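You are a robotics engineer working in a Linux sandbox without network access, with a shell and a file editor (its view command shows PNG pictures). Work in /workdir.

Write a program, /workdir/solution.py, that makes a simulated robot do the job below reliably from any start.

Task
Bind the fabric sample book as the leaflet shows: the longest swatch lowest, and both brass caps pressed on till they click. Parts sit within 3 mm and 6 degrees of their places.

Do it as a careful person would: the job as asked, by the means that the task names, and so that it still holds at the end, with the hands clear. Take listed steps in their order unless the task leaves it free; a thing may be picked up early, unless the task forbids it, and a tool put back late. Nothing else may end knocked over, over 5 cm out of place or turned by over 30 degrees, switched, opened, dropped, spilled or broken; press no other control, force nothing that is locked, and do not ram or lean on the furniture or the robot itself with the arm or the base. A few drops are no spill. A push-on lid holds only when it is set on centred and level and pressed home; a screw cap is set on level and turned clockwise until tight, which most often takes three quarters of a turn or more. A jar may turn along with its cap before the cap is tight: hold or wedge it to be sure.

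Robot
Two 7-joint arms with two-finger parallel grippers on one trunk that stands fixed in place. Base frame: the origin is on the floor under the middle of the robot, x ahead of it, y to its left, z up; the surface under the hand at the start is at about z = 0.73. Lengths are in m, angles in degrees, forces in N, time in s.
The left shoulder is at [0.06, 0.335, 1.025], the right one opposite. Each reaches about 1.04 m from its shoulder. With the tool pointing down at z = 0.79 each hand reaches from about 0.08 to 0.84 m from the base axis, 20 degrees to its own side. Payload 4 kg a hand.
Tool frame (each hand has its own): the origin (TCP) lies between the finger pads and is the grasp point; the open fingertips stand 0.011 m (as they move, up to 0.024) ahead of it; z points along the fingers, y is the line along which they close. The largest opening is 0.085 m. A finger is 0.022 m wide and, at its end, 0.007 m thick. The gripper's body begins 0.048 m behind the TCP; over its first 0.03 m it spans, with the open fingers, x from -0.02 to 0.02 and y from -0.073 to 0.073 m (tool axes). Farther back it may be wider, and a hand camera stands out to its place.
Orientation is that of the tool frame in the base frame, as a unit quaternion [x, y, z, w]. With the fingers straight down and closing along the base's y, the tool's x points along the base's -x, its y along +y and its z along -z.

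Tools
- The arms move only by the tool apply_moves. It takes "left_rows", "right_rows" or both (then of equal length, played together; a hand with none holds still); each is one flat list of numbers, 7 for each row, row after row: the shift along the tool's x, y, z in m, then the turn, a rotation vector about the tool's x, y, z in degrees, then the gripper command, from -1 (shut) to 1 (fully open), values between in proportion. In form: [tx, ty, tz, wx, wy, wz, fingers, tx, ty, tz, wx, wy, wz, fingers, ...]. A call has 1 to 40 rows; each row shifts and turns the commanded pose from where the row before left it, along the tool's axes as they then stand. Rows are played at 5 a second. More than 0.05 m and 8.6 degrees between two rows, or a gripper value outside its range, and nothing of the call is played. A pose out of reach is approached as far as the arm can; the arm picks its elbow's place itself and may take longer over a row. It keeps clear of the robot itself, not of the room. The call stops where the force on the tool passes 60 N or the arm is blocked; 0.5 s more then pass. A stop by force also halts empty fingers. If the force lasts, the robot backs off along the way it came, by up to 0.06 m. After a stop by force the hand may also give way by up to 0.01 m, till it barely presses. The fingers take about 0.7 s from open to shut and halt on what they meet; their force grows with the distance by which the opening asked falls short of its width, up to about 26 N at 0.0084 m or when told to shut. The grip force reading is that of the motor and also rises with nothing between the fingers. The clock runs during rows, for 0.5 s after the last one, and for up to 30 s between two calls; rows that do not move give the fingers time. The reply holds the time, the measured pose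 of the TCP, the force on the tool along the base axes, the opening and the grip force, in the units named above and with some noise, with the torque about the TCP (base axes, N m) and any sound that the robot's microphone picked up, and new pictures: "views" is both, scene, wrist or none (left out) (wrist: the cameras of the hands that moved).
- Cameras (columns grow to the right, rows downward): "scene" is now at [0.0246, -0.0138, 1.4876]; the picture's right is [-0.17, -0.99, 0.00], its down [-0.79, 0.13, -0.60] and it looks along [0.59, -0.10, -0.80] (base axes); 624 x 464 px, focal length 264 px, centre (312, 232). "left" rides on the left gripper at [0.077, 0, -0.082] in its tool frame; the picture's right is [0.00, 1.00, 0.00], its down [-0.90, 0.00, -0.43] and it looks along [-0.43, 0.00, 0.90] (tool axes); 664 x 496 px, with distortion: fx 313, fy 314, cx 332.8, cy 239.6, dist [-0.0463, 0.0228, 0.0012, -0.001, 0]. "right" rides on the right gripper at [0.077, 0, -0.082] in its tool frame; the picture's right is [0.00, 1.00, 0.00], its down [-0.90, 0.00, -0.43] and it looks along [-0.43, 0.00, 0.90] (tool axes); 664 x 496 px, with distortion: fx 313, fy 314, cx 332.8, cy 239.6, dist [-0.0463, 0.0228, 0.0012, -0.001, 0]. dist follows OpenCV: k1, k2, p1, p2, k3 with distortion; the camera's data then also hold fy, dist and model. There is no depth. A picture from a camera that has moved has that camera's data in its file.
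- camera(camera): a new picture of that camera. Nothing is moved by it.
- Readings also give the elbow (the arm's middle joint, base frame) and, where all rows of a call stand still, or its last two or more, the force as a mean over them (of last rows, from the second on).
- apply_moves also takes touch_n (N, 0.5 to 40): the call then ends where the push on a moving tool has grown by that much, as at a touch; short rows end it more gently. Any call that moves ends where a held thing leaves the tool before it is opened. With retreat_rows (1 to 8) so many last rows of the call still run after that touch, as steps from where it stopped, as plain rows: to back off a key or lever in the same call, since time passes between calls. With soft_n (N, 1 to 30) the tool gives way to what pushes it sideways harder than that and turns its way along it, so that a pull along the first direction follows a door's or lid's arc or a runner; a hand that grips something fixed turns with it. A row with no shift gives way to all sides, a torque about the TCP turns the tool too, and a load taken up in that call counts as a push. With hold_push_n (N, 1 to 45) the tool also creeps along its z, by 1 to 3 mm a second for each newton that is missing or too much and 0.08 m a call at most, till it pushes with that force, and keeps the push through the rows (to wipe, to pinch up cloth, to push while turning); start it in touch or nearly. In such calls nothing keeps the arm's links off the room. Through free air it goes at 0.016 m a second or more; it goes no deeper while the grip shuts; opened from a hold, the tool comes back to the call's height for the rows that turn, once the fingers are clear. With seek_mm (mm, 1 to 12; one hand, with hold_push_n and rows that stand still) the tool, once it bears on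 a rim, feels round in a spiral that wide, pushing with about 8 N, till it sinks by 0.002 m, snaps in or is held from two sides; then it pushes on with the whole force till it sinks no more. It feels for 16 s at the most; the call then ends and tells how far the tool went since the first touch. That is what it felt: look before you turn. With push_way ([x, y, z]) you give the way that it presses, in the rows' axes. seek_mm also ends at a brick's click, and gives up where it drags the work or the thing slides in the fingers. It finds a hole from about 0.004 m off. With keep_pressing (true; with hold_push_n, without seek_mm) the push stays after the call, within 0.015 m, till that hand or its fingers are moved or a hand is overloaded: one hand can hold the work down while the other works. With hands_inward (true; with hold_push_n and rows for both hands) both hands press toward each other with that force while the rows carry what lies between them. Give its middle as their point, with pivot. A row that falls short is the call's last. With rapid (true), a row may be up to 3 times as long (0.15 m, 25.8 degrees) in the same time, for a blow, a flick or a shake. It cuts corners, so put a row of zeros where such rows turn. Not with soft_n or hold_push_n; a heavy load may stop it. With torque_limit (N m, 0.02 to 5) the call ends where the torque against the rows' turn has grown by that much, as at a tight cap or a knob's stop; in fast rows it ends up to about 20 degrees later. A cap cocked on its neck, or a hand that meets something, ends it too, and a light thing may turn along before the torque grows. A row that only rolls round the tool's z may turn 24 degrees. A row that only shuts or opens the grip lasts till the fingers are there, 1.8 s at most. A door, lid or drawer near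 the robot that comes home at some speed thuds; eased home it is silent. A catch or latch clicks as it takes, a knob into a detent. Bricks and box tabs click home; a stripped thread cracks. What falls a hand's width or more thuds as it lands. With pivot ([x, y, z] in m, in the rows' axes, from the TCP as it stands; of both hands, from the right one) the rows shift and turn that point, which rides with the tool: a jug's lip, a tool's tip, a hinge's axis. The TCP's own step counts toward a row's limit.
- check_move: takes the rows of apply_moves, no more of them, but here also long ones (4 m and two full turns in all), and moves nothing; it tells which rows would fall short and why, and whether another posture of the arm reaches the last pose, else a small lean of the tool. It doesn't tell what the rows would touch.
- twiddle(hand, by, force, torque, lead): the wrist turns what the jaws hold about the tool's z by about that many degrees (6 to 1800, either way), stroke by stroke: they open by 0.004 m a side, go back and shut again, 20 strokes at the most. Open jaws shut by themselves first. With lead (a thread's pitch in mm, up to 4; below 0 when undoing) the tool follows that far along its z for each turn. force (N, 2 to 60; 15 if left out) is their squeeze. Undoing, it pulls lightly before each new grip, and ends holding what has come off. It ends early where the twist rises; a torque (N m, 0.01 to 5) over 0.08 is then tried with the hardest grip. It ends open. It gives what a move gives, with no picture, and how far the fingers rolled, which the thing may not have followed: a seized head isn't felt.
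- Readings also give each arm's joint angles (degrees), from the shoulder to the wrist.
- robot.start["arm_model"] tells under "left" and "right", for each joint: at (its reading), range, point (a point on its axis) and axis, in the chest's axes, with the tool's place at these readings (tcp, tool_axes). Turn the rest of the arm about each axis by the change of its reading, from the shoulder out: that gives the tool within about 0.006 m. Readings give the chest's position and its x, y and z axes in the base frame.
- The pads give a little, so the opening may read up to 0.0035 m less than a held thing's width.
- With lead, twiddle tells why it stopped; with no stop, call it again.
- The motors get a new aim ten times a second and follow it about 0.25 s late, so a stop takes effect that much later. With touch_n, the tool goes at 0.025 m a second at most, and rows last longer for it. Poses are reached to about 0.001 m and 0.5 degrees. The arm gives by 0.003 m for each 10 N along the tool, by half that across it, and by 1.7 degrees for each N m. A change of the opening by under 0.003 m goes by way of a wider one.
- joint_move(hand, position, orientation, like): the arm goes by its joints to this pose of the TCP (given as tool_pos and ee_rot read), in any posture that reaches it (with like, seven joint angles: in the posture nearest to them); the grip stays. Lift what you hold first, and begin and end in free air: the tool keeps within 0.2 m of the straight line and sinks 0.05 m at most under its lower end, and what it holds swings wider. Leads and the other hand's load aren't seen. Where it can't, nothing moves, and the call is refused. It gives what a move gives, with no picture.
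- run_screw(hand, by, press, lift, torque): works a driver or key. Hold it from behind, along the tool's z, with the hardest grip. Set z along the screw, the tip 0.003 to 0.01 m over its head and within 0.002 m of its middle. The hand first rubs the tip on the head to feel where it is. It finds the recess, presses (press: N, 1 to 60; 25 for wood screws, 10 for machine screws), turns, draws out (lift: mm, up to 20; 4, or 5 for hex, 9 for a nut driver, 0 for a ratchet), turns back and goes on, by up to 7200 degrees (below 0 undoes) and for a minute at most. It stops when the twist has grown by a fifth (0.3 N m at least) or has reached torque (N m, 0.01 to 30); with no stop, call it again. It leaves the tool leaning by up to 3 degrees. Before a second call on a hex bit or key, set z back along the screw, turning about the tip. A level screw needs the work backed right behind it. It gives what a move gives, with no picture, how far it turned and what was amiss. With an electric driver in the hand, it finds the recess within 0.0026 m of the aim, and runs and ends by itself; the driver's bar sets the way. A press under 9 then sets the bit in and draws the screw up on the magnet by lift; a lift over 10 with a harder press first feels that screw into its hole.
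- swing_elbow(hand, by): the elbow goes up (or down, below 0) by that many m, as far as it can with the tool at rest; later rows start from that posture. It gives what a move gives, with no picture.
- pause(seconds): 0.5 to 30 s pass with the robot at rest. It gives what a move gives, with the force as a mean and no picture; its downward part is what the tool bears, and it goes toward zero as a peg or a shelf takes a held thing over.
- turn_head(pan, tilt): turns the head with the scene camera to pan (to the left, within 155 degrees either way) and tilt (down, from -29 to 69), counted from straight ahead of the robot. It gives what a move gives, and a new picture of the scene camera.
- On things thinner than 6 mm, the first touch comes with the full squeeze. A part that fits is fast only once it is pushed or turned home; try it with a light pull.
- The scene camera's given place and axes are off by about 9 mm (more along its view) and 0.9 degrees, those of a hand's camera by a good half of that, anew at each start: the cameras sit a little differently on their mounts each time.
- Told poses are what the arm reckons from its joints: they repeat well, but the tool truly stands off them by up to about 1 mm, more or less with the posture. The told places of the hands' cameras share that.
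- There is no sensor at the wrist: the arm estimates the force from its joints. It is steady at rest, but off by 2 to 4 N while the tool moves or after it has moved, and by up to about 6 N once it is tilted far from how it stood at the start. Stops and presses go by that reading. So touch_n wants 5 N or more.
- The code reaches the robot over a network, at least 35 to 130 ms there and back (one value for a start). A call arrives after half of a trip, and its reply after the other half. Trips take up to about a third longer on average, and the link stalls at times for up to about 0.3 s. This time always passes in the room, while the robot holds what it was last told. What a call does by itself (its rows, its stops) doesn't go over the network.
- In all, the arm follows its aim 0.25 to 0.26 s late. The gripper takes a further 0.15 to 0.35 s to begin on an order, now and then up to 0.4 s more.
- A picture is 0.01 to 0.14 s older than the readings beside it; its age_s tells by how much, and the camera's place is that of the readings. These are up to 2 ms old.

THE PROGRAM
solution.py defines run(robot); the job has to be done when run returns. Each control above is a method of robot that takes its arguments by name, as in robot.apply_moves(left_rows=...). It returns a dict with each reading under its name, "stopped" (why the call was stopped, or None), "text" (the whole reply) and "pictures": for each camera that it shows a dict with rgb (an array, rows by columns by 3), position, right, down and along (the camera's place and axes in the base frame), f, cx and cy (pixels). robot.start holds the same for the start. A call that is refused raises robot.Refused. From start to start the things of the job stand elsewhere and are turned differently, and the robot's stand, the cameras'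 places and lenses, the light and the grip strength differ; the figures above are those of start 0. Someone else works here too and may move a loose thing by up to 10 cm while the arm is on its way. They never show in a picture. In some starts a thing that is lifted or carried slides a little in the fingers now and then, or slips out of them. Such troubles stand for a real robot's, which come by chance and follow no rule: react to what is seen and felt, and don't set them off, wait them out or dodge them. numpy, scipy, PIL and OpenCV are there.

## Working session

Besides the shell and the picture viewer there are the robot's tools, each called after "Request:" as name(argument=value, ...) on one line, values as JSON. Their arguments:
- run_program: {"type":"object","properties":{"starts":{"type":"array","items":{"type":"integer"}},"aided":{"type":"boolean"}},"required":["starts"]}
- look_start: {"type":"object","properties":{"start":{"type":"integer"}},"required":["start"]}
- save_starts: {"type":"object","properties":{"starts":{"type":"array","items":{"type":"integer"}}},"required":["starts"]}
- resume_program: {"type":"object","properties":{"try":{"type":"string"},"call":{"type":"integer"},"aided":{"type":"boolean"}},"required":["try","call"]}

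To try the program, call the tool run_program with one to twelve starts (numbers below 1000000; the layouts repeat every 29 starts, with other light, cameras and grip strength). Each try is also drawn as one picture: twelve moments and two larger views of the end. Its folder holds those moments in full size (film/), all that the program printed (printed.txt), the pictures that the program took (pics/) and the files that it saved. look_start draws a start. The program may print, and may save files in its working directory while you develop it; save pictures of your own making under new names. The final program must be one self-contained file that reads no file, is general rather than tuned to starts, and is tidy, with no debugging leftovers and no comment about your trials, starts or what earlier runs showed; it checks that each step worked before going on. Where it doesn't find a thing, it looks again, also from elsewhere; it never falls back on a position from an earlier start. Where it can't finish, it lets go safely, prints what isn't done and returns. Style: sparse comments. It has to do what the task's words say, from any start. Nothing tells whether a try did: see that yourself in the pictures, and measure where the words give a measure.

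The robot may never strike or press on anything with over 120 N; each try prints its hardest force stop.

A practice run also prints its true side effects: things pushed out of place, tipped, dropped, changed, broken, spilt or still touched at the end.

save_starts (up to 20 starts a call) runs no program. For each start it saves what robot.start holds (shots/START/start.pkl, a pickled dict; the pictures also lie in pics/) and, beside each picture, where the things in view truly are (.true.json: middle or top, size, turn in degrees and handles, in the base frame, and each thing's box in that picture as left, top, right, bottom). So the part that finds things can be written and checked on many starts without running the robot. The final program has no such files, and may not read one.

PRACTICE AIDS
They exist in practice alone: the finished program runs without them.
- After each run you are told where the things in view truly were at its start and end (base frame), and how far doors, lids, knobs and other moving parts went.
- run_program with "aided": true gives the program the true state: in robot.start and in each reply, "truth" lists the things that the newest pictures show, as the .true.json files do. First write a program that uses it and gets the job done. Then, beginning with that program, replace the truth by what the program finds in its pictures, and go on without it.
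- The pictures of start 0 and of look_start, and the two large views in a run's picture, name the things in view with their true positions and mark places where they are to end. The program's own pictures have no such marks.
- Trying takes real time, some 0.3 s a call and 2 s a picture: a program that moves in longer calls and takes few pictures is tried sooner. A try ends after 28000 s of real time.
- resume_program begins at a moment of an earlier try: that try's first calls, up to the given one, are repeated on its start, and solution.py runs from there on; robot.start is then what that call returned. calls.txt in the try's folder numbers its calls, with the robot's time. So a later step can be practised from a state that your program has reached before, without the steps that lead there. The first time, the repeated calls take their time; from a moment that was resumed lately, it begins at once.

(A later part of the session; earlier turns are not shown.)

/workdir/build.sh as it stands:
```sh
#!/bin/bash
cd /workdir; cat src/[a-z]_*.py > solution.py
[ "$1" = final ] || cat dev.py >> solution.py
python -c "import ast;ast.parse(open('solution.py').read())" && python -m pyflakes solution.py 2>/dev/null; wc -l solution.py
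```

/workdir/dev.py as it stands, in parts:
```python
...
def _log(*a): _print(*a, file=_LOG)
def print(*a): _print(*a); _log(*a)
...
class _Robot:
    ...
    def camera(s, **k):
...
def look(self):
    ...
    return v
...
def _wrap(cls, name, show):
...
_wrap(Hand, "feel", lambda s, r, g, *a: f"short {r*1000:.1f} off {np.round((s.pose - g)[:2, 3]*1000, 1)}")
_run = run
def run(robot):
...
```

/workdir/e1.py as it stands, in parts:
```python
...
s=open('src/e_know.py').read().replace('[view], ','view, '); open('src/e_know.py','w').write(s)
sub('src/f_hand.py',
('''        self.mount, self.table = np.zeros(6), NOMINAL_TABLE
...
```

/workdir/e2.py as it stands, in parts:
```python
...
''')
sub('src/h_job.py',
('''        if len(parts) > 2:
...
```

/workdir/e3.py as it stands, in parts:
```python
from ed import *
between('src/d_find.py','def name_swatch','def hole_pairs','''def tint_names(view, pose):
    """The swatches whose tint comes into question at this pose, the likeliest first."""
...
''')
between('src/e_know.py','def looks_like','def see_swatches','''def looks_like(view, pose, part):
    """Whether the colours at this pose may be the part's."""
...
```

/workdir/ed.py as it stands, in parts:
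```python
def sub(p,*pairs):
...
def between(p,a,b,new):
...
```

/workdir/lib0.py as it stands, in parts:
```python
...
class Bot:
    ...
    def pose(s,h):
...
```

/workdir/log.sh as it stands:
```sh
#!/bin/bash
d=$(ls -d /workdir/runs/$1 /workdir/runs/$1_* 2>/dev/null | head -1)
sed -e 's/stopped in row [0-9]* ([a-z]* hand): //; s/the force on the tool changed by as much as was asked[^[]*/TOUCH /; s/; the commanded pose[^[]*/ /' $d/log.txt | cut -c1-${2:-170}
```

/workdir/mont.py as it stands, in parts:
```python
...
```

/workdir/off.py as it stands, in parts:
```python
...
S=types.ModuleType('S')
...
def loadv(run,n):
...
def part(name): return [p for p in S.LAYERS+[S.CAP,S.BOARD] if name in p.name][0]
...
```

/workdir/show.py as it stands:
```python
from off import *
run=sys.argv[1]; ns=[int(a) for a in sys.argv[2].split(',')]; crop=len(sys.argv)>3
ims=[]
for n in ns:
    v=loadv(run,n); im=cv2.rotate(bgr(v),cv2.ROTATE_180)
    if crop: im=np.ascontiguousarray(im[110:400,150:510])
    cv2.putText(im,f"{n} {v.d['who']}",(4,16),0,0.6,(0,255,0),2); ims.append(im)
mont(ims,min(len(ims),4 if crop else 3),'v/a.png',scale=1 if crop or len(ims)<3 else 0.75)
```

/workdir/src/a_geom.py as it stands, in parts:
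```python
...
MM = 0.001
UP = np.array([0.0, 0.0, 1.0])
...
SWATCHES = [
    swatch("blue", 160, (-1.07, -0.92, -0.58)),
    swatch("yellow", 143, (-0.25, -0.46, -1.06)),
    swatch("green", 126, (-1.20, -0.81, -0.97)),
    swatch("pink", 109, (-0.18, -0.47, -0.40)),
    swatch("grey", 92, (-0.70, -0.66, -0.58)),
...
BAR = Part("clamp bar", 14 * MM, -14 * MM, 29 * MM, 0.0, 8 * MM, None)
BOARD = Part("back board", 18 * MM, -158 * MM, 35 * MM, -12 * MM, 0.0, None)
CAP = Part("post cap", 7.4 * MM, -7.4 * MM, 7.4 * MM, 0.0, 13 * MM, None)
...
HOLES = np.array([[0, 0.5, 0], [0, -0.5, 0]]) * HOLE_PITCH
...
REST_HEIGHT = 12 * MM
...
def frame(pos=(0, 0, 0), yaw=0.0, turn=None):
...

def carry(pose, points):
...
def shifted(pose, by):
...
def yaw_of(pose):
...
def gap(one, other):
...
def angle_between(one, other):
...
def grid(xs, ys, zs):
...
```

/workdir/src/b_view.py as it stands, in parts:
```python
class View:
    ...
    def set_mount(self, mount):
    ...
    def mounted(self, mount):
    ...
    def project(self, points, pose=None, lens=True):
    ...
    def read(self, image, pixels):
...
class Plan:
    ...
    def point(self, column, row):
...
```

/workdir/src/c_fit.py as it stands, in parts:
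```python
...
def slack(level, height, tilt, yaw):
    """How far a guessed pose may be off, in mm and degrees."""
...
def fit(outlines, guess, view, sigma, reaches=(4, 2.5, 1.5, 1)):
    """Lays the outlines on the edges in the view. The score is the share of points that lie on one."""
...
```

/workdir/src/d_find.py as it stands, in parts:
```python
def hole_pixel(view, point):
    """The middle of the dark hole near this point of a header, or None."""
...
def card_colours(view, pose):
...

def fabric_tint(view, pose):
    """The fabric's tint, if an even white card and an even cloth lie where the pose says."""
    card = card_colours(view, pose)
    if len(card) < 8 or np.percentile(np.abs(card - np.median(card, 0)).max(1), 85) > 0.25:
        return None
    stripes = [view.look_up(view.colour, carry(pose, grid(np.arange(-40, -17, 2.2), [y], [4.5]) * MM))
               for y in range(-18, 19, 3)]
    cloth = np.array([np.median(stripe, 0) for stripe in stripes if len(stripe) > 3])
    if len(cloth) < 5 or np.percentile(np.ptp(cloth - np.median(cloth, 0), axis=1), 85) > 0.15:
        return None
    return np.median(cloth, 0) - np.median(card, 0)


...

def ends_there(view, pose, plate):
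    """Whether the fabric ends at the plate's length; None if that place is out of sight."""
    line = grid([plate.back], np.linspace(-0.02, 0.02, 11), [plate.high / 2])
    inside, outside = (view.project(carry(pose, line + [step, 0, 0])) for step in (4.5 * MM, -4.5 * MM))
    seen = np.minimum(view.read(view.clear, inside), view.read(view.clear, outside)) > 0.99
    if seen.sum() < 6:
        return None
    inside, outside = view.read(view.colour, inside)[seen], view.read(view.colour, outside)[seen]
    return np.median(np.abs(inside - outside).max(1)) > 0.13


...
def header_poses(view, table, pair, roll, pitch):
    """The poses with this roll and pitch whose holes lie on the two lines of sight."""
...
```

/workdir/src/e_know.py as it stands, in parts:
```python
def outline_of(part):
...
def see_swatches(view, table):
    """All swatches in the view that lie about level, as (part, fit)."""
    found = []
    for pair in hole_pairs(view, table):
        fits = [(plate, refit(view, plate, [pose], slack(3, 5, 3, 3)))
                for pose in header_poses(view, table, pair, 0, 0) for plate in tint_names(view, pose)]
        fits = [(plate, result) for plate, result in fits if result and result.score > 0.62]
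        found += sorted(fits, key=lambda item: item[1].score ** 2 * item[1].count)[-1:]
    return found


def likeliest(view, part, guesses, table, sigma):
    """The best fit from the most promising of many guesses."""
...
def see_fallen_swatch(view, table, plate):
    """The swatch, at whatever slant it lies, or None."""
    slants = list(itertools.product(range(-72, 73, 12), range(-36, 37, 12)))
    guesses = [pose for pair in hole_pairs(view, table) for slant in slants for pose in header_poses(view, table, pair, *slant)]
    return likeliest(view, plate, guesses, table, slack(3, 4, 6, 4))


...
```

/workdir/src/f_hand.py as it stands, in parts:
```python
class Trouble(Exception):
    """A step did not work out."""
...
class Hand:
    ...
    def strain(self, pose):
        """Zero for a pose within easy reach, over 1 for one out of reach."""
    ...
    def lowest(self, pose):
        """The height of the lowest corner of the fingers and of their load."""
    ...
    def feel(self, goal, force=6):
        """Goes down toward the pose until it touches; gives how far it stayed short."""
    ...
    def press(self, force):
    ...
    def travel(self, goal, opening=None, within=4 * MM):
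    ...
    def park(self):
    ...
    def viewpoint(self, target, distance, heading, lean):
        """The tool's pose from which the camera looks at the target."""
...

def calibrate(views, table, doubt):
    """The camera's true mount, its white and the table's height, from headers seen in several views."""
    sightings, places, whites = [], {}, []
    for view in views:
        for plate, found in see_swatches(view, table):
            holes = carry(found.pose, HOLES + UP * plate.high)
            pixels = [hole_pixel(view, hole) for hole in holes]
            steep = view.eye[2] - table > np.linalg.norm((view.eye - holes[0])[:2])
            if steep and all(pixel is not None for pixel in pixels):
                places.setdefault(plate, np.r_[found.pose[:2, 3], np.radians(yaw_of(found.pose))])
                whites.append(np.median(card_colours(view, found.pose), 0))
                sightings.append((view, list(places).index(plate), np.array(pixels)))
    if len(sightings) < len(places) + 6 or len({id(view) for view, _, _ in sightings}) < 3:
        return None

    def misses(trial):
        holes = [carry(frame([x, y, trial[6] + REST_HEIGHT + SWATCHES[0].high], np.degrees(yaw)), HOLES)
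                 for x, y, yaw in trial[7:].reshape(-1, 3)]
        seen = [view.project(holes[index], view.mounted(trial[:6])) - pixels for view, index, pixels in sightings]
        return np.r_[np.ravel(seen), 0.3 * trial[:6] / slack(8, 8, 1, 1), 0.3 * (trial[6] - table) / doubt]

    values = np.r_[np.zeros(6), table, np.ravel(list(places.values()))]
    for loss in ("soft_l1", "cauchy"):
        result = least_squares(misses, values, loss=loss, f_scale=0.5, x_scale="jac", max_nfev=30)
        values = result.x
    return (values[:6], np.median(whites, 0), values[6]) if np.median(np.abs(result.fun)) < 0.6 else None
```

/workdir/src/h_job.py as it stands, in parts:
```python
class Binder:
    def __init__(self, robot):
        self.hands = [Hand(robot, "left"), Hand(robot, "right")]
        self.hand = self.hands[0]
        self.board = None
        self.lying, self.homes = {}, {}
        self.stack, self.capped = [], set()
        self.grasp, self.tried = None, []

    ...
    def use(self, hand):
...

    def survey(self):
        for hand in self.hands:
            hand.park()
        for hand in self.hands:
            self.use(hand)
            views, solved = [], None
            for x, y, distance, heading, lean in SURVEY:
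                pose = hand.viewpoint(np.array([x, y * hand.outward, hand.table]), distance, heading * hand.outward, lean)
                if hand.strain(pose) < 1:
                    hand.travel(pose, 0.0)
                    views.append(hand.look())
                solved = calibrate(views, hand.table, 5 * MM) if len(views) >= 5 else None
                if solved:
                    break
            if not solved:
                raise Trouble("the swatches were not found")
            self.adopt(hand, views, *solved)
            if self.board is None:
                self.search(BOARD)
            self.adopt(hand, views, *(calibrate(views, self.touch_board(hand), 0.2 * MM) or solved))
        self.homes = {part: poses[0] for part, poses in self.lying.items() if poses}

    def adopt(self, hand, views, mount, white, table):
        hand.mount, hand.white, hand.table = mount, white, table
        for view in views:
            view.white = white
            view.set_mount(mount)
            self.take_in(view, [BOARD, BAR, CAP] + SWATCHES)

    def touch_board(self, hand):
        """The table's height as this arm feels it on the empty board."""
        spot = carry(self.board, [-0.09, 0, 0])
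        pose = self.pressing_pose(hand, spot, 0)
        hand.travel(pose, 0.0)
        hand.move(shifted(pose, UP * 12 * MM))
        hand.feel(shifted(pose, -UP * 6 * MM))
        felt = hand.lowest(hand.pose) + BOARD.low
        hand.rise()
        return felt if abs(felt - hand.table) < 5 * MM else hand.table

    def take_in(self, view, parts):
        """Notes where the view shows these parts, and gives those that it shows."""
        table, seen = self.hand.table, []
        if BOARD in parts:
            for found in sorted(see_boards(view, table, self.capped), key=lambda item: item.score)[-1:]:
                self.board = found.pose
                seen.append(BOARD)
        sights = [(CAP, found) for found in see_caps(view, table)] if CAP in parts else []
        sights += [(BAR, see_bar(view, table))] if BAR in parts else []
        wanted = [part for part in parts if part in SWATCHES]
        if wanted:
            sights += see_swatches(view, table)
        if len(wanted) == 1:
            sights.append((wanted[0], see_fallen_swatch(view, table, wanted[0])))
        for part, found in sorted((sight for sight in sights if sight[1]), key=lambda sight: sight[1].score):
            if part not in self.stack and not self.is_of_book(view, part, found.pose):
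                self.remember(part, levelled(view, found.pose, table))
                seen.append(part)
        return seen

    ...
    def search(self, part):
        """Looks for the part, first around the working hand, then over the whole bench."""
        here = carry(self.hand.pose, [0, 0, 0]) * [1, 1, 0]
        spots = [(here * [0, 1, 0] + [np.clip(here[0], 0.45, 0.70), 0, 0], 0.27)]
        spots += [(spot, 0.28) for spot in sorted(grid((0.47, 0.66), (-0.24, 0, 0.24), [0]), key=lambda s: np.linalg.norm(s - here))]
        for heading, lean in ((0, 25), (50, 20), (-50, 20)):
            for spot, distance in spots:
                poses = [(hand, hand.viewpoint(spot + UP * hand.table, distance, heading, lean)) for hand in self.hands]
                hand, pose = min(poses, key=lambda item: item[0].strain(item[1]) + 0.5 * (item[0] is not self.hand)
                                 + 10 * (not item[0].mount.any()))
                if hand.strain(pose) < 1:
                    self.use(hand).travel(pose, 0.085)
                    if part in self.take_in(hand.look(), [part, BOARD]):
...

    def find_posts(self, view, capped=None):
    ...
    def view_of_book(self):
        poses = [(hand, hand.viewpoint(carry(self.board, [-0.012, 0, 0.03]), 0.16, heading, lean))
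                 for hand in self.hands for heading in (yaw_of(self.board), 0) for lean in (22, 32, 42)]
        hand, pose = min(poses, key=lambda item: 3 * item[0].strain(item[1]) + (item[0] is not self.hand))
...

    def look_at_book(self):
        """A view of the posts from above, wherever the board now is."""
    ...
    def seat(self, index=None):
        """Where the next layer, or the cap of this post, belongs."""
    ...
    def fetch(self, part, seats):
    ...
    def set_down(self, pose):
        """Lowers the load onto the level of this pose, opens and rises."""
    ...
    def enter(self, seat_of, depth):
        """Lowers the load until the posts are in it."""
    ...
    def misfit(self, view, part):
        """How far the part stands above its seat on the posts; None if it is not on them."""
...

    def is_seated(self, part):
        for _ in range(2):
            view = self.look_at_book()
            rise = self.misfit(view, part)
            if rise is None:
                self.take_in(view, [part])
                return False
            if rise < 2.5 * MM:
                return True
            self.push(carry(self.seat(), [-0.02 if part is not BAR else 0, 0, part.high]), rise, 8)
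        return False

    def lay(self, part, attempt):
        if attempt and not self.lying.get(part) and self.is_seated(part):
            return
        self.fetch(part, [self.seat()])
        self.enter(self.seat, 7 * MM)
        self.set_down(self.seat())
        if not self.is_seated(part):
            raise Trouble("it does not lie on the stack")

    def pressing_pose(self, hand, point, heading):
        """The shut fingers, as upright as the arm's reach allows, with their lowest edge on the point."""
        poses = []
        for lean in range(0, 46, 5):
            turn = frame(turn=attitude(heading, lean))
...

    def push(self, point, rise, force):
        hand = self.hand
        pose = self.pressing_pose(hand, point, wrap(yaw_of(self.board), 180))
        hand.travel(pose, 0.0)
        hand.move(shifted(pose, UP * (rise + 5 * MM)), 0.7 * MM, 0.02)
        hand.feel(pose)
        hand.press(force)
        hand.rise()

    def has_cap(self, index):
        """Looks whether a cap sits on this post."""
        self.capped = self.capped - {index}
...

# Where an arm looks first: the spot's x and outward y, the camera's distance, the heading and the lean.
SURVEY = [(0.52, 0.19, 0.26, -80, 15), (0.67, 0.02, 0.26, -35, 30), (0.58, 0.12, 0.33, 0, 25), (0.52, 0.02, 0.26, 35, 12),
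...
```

View /workdir/v/a.png

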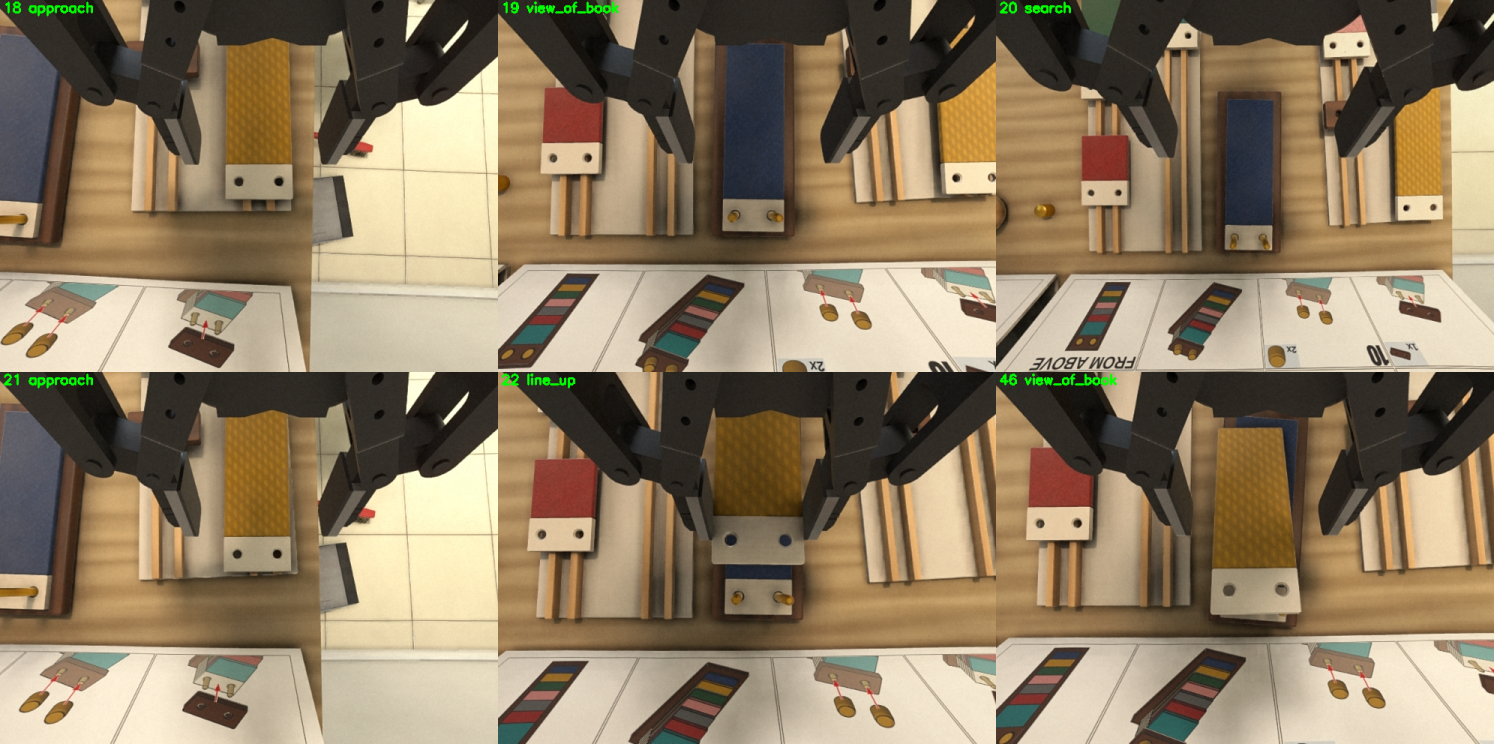

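```bash
cd /workdir && ./log.sh 013_start8 130 | grep -v MOVED | head -24; for d in runs/012_* runs/013_*; do echo -n "$d: "; grep -E "adopt|feel short" $d/log.txt | head -6 | sed -E 's/.*table ([0-9.]+).*/\1/; s/.*short ([-0-9.]+).*/(\1)/' | tr '\n' ' '; echo; done
```

```text
 v1 [4] left survey t=15.2
 v2 [6] left survey t=17.9
 v3 [8] left survey t=20.1
 v4 [10] left survey t=22.3
 v5 [12] left survey t=24.9
 v6 [14] left survey t=29.4
 v7 [16] left survey t=33.4
    adopt left [ 8.9 -5.1 -3.6] [-2.02 -0.48  0.73] table 0.7180 known [('grey', 1), ('yellow', 1), ('red', 1), ('blue', 1), ('tea
  [19] left stop=TOUCH [] at [0.6154, -0.1107, 0.7673] F=[-0.1, -1.4, 0.1] w=0.0
    feel short 17.1 off [0.4 0.4]
    adopt left [11.1 -0.3 -4.7] [-0.77 -0.47  0.41] table 0.7181 known [('grey', 1), ('yellow', 1), ('red', 1), ('blue', 1), ('tea
 v8 [23] right survey t=79.6
 v9 [25] right survey t=82.2
 v10 [27] right survey t=84.5
 v11 [29] right survey t=86.9
 v12 [31] right survey t=89.6
    adopt right [-1.1  3.9 -6.3] [-0.29  0.68 -0.14] table 0.7287 known [('grey', 1), ('yellow', 1), ('red', 1), ('blue', 1), ('te
  [34] right stop=TOUCH [] at [0.6121, -0.1062, 0.7659] F=[0.4, 0.1, 3.5] w=0.0
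    feel short 7.0 off [-0.3 -0.2]
    adopt right [-1.   4.  -6.9] [-0.28  0.67 -0.13] table 0.7294 known [('grey', 1), ('yellow', 1), ('red', 1), ('blue', 1), ('te
 v13 [37] right approach t=121.2
    approach blue swatch right [ 698.5 -186.2  741.4] [0. 0. 0.] ang [ 0. 20.  0.] open 0.060 back 0.015 truth [([0.632, -0.186, 0
    feel short -0.4 off [ 0.7 -0.2]
 v14 [43] right line_up t=129.4
runs/012_start1: 0.7289 (7.4) 0.7294 0.7286 (7.0) 0.7291 
runs/012_start10: 0.7303 (5.8) 0.7298 0.7285 (7.3) 0.7294 
runs/012_start11: 0.7292 (6.1) 0.7295 0.7280 (7.5) 0.7291 
runs/012_start2: 0.7284 (7.5) 0.7296 0.7288 (5.5) 0.7289 
runs/012_start3: 0.7297 (7.1) 0.7295 0.7315 (4.5) 0.7293 
runs/012_start4: 0.7288 (7.4) 0.7292 0.7278 (7.8) 0.7281 
runs/013_start13: 0.7305 (6.2) 0.7302 0.7296 (5.9) 0.7291 
runs/013_start14: 0.7293 (7.6) 0.7293 0.7275 (8.1) 0.7285 
runs/013_start17: 0.7329 (5.3) 0.7304 0.7303 (5.9) 0.7293 
runs/013_start19: 0.7287 (7.4) 0.7297 0.7296 (6.2) 0.7294 
runs/013_start2: 0.7296 (7.0) 0.7296 0.7285 (5.5) 0.7288 
runs/013_start20: 0.7290 (7.9) 0.7295 0.7297 (7.6) 0.7294 
runs/013_start24: 0.7296 (6.5) 0.7294 0.7287 (7.4) 0.7293 
runs/013_start5: 0.7296 (7.3) 0.7293 0.7315 (5.5) 0.7307 
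runs/013_start6: 0.7312 (2.4) 0.7292 0.7309 (5.5) 0.7293 
runs/013_start7: 0.7280 (7.5) 0.7293 0.7298 (7.1) 0.7298 
runs/013_start8: 0.7180 (17.1) 0.7181 0.7287 (7.0) 0.7294 
runs/013_start9: 0.7289 (7.2) 0.7294 0.7276 (7.3) 0.7293 
```

```bash
cd /workdir && python show.py 013_start8 1,2,3,4,5,6; python - <<'E'
from off import *
for n in range(1,8):
    v=loadv('013_start8',n)
    print(n,[(p.name.split()[0],np.round(f.pose[:3,3]*1000).astype(int).tolist(),round(f.score,2),[S.hole_pixel(v,h) is not None for h in S.carry(f.pose,S.HOLES+S.UP*p.high)]) for p,f in S.see_swatches(v,0.73)])
E
```

```text
1 [('grey', [482, 74, 731], 0.89, [True, True]), ('yellow', [674, 84, 732], 0.96, [True, True])]
2 [('grey', [673, 88, 734], 0.68, [True, True]), ('blue', [704, -180, 738], 0.74, [True, True]), ('red', [660, -255, 740], 0.73, [True, True])]
3 [('teal', [488, -177, 739], 0.81, [True, True]), ('yellow', [669, 91, 734], 0.97, [True, True])]
4 [('grey', [472, 82, 733], 0.94, [True, True])]
5 []
6 [('yellow', [667, 91, 733], 1.0, [True, True])]
7 [('grey', [483, 76, 736], 0.93, [True, True]), ('pink', [503, 1, 736], 0.88, [True, True]), ('teal', [493, -183, 739], 0.78, [True, True]), ('yellow', [674, 85, 734], 0.98, [True, True])]
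```

View /workdir/v/a.png

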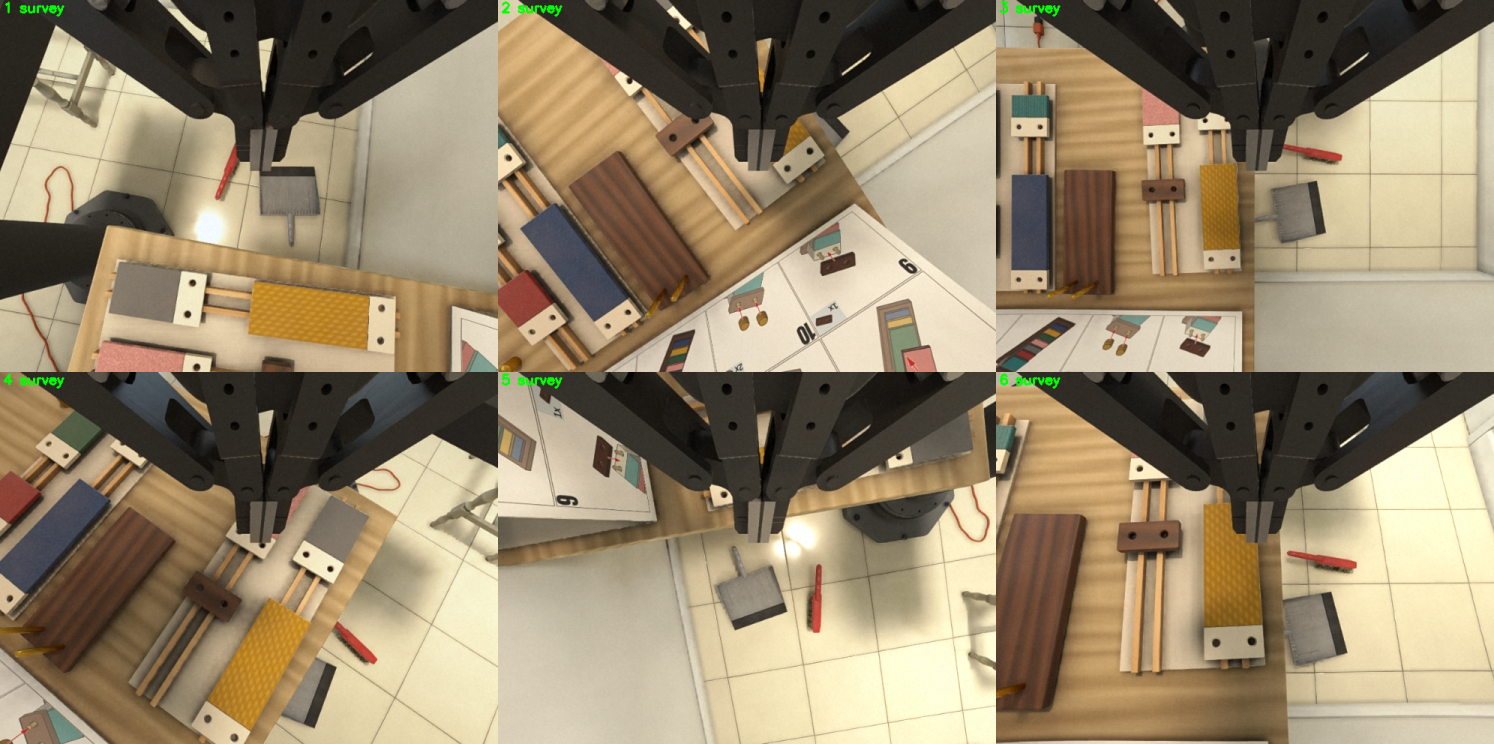

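```bash
cd /workdir && cat ed.py && cat > e4.py <<'E'
from ed import *
between('src/d_find.py','def fabric_tint','def ends_there','''def cloth_colours(view, pose):
    """The colours of lengthwise strips of the fabric next to the header."""
    points = carry(pose, grid(np.arange(-40, -17, 2.2), np.arange(-18, 19, 3), [4.5]) * MM).reshape(-1, 13, 3)
    pixels = view.project(points)
    colours, seen = view.read(view.colour, pixels), view.read(view.clear, pixels) > 0.99
    return np.array([np.median(colours[seen[:, k], k], 0) for k in range(13) if seen[:, k].sum() > 3])


def is_even(view, pose):
    """Whether a plain card and a plain cloth lie where the pose says."""
    card = card_colours(view, pose)
    if len(card) < 8 or np.percentile(np.abs(card - np.median(card, 0)).max(1), 85) > 0.25:
        return False
    cloth = cloth_colours(view, pose)
    return len(cloth) > 4 and np.percentile(np.ptp(cloth - np.median(cloth, 0), axis=1), 85) < 0.2


def tint_names(view, pose):
    """The swatches whose tint comes into question at this pose, the likeliest first."""
    card, cloth = card_colours(view, pose), cloth_colours(view, pose)
    if len(card) < 4 or len(cloth) < 3:
        return []
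    misses = np.median(cloth, 0) - np.median(card, 0) - np.array([plate.tint for plate in SWATCHES])
    shade = misses.mean(1)
    misses = np.hypot(np.linalg.norm(misses - shade[:, None], axis=1), 0.4 * shade)
    return [SWATCHES[index] for index in np.argsort(misses) if misses[index] < min(0.6, 1.6 * misses.min())]


''')
sub('src/e_know.py',
('for pose in header_poses(view, table, pair, 0, 0) for plate in tint_names(view, pose)]',
 'for pose in header_poses(view, table, pair, 0, 0) if is_even(view, pose) for plate in tint_names(view, pose)]'),
('result and result.score > 0.62]','result and result.score > 0.7]'),
('''    return likeliest(view, plate, guesses, table, slack(3, 4, 6, 4))
''','''    found = likeliest(view, plate, [pose for pose in guesses if is_even(view, pose)], table, slack(3, 4, 6, 4))
    return found if found and found.score > 0.7 else None
'''))
between('src/f_hand.py','def calibrate',None,'''def calibrate(sights, table, doubt):
    """The camera's true mount, its white and the table's height, from headers seen in several views."""
    sightings, places = [], []
    for view, pose in sights:
        holes = carry(pose, HOLES + UP * SWATCHES[0].high)
        pixels = [hole_pixel(view, hole) for hole in holes]
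        steep = view.eye[2] - table > np.linalg.norm((view.eye - holes[0])[:2])
        if steep and all(pixel is not None for pixel in pixels):
            same = [index for index, place in enumerate(places) if gap(place, pose) < 0.03 and angle_between(place, pose) < 20]
            places += [] if same else [pose]
            sightings.append((view, same[0] if same else len(places) - 1, np.array(pixels)))
    if len(sightings) < len(places) + 8:
        return None

    def misses(trial):
        holes = [carry(frame([x, y, trial[6] + REST_HEIGHT + SWATCHES[0].high], np.degrees(yaw)), HOLES)
                 for x, y, yaw in trial[7:].reshape(-1, 3)]
        seen = [view.project(holes[index], view.mounted(trial[:6])) - pixels for view, index, pixels in sightings]
        return np.r_[np.ravel(seen), 0.3 * trial[:6] / slack(8, 8, 1, 1), 0.3 * (trial[6] - table) / doubt]

    values = np.r_[np.zeros(6), table, np.ravel([[*pose[:2, 3], np.radians(yaw_of(pose))] for pose in places])]
    for loss in ("soft_l1", "cauchy"):
        result = least_squares(misses, values, loss=loss, f_scale=0.5, x_scale="jac", max_nfev=30)
        values = result.x
    if np.percentile(np.abs(result.fun), 75) > 0.7:
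        return None
    white = np.median([np.median(card_colours(view, pose), 0) for view, pose in sights], 0)
    return values[:6], white, values[6]
''')
between('src/h_job.py','    def survey','    def take_in','''    def survey(self):
        for hand in self.hands:
            hand.park()
        for hand in self.hands:
            self.use(hand)
            views, sights, solved = self.look_round(hand)
            self.adopt(hand, views, *solved)
            self.adopt(hand, views, *(calibrate(sights, self.touch_board(hand), 0.2 * MM) or solved))
        self.homes = {part: poses[0] for part, poses in self.lying.items() if poses}

    def look_round(self, hand):
        """Views the headers on this arm's side from enough directions to calibrate its camera."""
        views, sights = [], []
        for index, (heading, lean, distance) in enumerate(SURVEY + SURVEY):
            headers = np.array([pose[:3, 3] for _, pose in sights])
            if len(headers) > 1:
                side = headers[headers[:, 1] * hand.outward > (headers[:, 1] * hand.outward).max() - 0.12]
                middle = (side.min(0) + side.max(0)) / 2
            else:
                middle = np.array([0.6, (0.05, 0.2, -0.1)[index % 3] * hand.outward, hand.table])
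            heading *= hand.outward
            pose = hand.viewpoint(carry(frame(middle, heading), [-0.06, 0, 0]), distance, heading, lean)
            if hand.strain(pose) < 1:
                hand.travel(pose, 0.0)
                views.append(hand.look())
                sights += [(views[-1], found.pose) for _, found in see_swatches(views[-1], hand.table)]
                solved = len(views) > 5 and calibrate(sights, hand.table, 5 * MM)
                if solved:
                    return views, sights, solved
        raise Trouble("the swatches were not found")

    def adopt(self, hand, views, mount, white, table):
        hand.mount, hand.white, hand.table = mount, white, table
        for view in views:
            view.white = white
            view.set_mount(mount)
            self.take_in(view, [BOARD, BAR, CAP] + SWATCHES)

    def touch_board(self, hand):
        """The table's height as this arm feels it on the empty board."""
        felt = [hand.table]
        for _ in range(3):
            if self.board is None:
                self.search(BOARD)
            self.look_at_book()
            pose = self.pressing_pose(self.use(hand), carry(self.board, [-0.09, 0, 0]), 0)
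            hand.travel(pose, 0.0)
            touched = hand.feel(shifted(pose, -UP * 8 * MM)) > 1.5 * MM
            height = hand.lowest(hand.pose) + BOARD.low
            hand.rise()
            if touched and min(abs(height - other) for other in felt) < 2.5 * MM:
                return height
            felt += [height] if touched else []
        return hand.table

''')
between('src/h_job.py','# Where an arm looks first','def run','''# How an arm looks at the swatches first: heading, lean and the camera's distance.
SURVEY = [(0, 25, 0.36), (-80, 15, 0.27), (-35, 38, 0.24), (0, 12, 0.22), (40, 30, 0.30), (80, 20, 0.25),
          (0, 40, 0.28), (-55, 10, 0.32), (25, 10, 0.26)]


''')
between('src/h_job.py','    def is_seated','    def pressing_pose','''    def is_seated(self, part):
        """Looks whether the part lies on the stack, and feels if that is in doubt."""
        view = self.view_of_book()
        if not self.find_posts(view):
            if part in self.take_in(view, [part]):
                return False
            view = self.look_at_book()
        rise = self.misfit(view, part)
        if rise is None:
            self.take_in(view, [part])
            return False
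        if rise > 2.5 * MM:
            rise = self.push(carry(self.seat(), [-0.02 if part is not BAR else 0, 0, part.high]), rise, 8)
        return rise < 2.5 * MM

    def lay(self, part, attempt):
        if attempt and not self.lying.get(part) and self.is_seated(part):
            return
        self.fetch(part, [self.seat()])
        self.enter(self.seat, 7 * MM)
        self.set_down(self.seat())
        if not self.is_seated(part):
            raise Trouble("it does not lie on the stack")

''')
sub('src/h_job.py',('''    def push(self, point, rise, force):
        hand = self.hand
''','''    def push(self, point, rise, force):
        """Presses on the point with shut fingers; gives how far above it they stayed."""
        hand = self.hand
'''),('''        hand.press(force)
        hand.rise()
''','''        hand.press(force)
        rise = hand.lowest(hand.pose) - point[2]
        hand.rise()
        return rise
'''))
sub('dev.py',('''_run = run''','''_wrap(Binder, "push", lambda s, r, *a: f"{r*1000:.1f}")
_sf = Hand.set_fingers
def set_fingers(self, o):
    w = self.width; _sf(self, o)
    if o < w: _log(f"    shut to {o:.4f}: {self.width}")
Hand.set_fingers = set_fingers
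_run = run'''))
E
python e4.py && ./build.sh && python t3.py sw | tail -2 && python - <<'E'
import os; os.chdir('/workdir')
from off import *
for run,ns in (('013_start9',(19,20)),('013_start14',(17,19))):
  for n in ns:
    v=loadv(run,n)
    if v.d['load']:
        p=part(v.d['load']); P=v.tool@v.d['held']; f=S.fit([S.outline_of(p)],P,v,S.slack(3,3,5,2))
        c=S.card_colours(v,f.pose); cl=S.cloth_colours(v,f.pose)
        print(run,n,round(f.score,2),[q.name for q in S.tint_names(v,f.pose)],S.is_even(v,f.pose),np.percentile(np.abs(c - np.median(c, 0)).max(1), 85),np.percentile(np.ptp(cl - np.median(cl, 0), axis=1), 85))
E
```

```text
def sub(p,*pairs):
    p='/workdir/'+p; s=open(p).read()
    for a,b in pairs:
        assert s.count(a)==1,(p,a,s.count(a)); s=s.replace(a,b)
    open(p,'w').write(s)
def between(p,a,b,new):
    p='/workdir/'+p; s=open(p).read(); i=s.index(a); j=s.index(b,i) if b else len(s)
    open(p,'w').write(s[:i]+new+s[j:])
1339 solution.py
yellow [0.71 0.82 0.95] green [0.71 0.81 0.97] pink [0.71 0.84 0.95] grey [0.72 0.82 0.91] red [0.7 0.8 0.9] teal [0.77 0.82 0.9 ] blue [0.7  0.81 0.91] 
miss 13 false 2
013_start9 19 0.95 ['yellow swatch'] False 0.4143804 0.062102225
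013_start14 17 0.99 ['yellow swatch'] False 0.3295433 0.051625647
013_start14 19 1.0 ['yellow swatch'] False 0.34445986 0.05227828
```

```bash
cd /workdir && python - <<'E'
from ed import *
between('src/d_find.py','def is_even','def tint_names','''def is_even(view, pose):
    """Whether a plain card and a plain cloth lie where the pose says; shadows may fall on them."""
    card, cloth = card_colours(view, pose), cloth_colours(view, pose)
    if len(card) < 8 or len(cloth) < 5 or np.ptp(np.percentile(card.mean(1), (10, 90))) > 0.55:
        return False
    return all(np.percentile(np.ptp(colours - np.median(colours, 0), axis=1), 85) < 0.17 for colours in (card, cloth))


''')
E
./build.sh; python t3.py sw | tail -2
```

```text
1338 solution.py
yellow [0.71 0.82 0.95] green [0.71 0.81 0.97] pink [0.71 0.84 0.95] grey [0.72 0.82 0.91] red [0.7 0.8 0.9] teal [0.77 0.82 0.9 ] blue [0.7  0.81 0.91] 
miss 13 false 0
```

View /workdir/v/a.png

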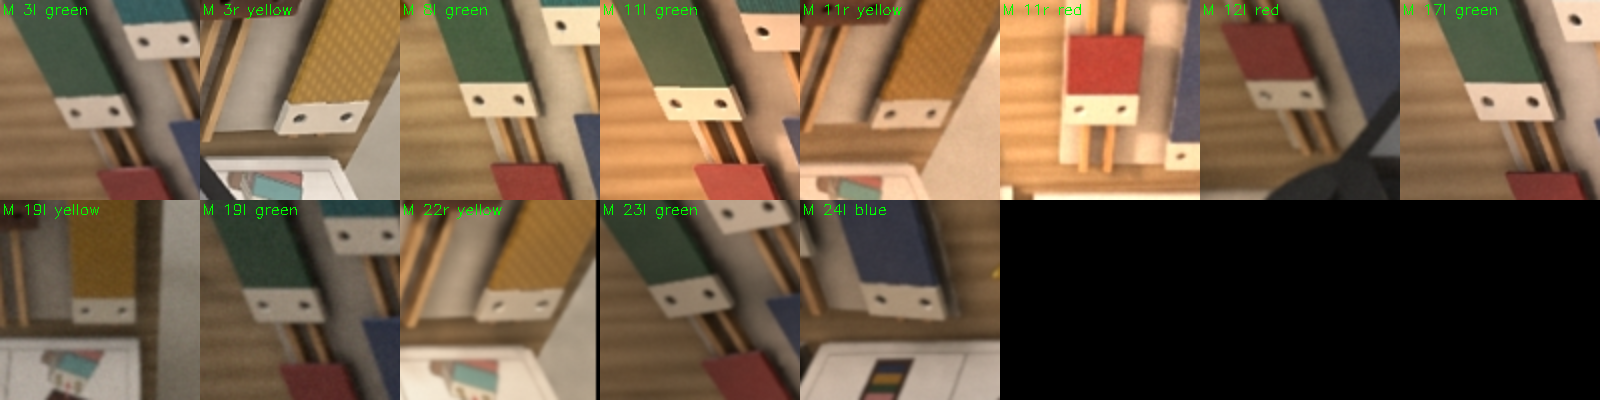

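```bash
cd /workdir && python - <<'E'
from ed import *
sub('src/h_job.py',
('''        self.hand = self.hands[0]
''','''        self.hand, self.calibrated = self.hands[0], []
'''),
('''            self.adopt(hand, views, *solved)
''','''            self.adopt(hand, views, *solved)
            self.calibrated.append(hand)
'''),
('''distance, heading, lean)) for hand in self.hands]
                hand, pose = min(poses, key=lambda item: item[0].strain(item[1]) + 0.5 * (item[0] is not self.hand)
                                 + 10 * (not item[0].mount.any()))
''','''distance, heading, lean)) for hand in self.calibrated]
                hand, pose = min(poses, key=lambda item: item[0].strain(item[1]) + 0.5 * (item[0] is not self.hand))
'''),
('for hand in self.hands for heading in (yaw_of','for hand in self.calibrated for heading in (yaw_of'))
E
./build.sh; cat > short.sh <<'E'
#!/bin/bash
for d in /workdir/runs/$1_start*; do echo "== $(basename $d): $(tail -1 $d/printed.txt) | $(grep -E 'adopt' $d/log.txt | sed -E 's/.*table ([0-9.]+).*/\1/' | tr '\n' ' ')"; grep -E "MOVED.*(board|rest|bobbin)|JOINT|push |missed|While" $d/log.txt | cut -c1-150 | head -${2:-6}; done
E
chmod +x short.sh
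```

```text
1338 solution.py
```

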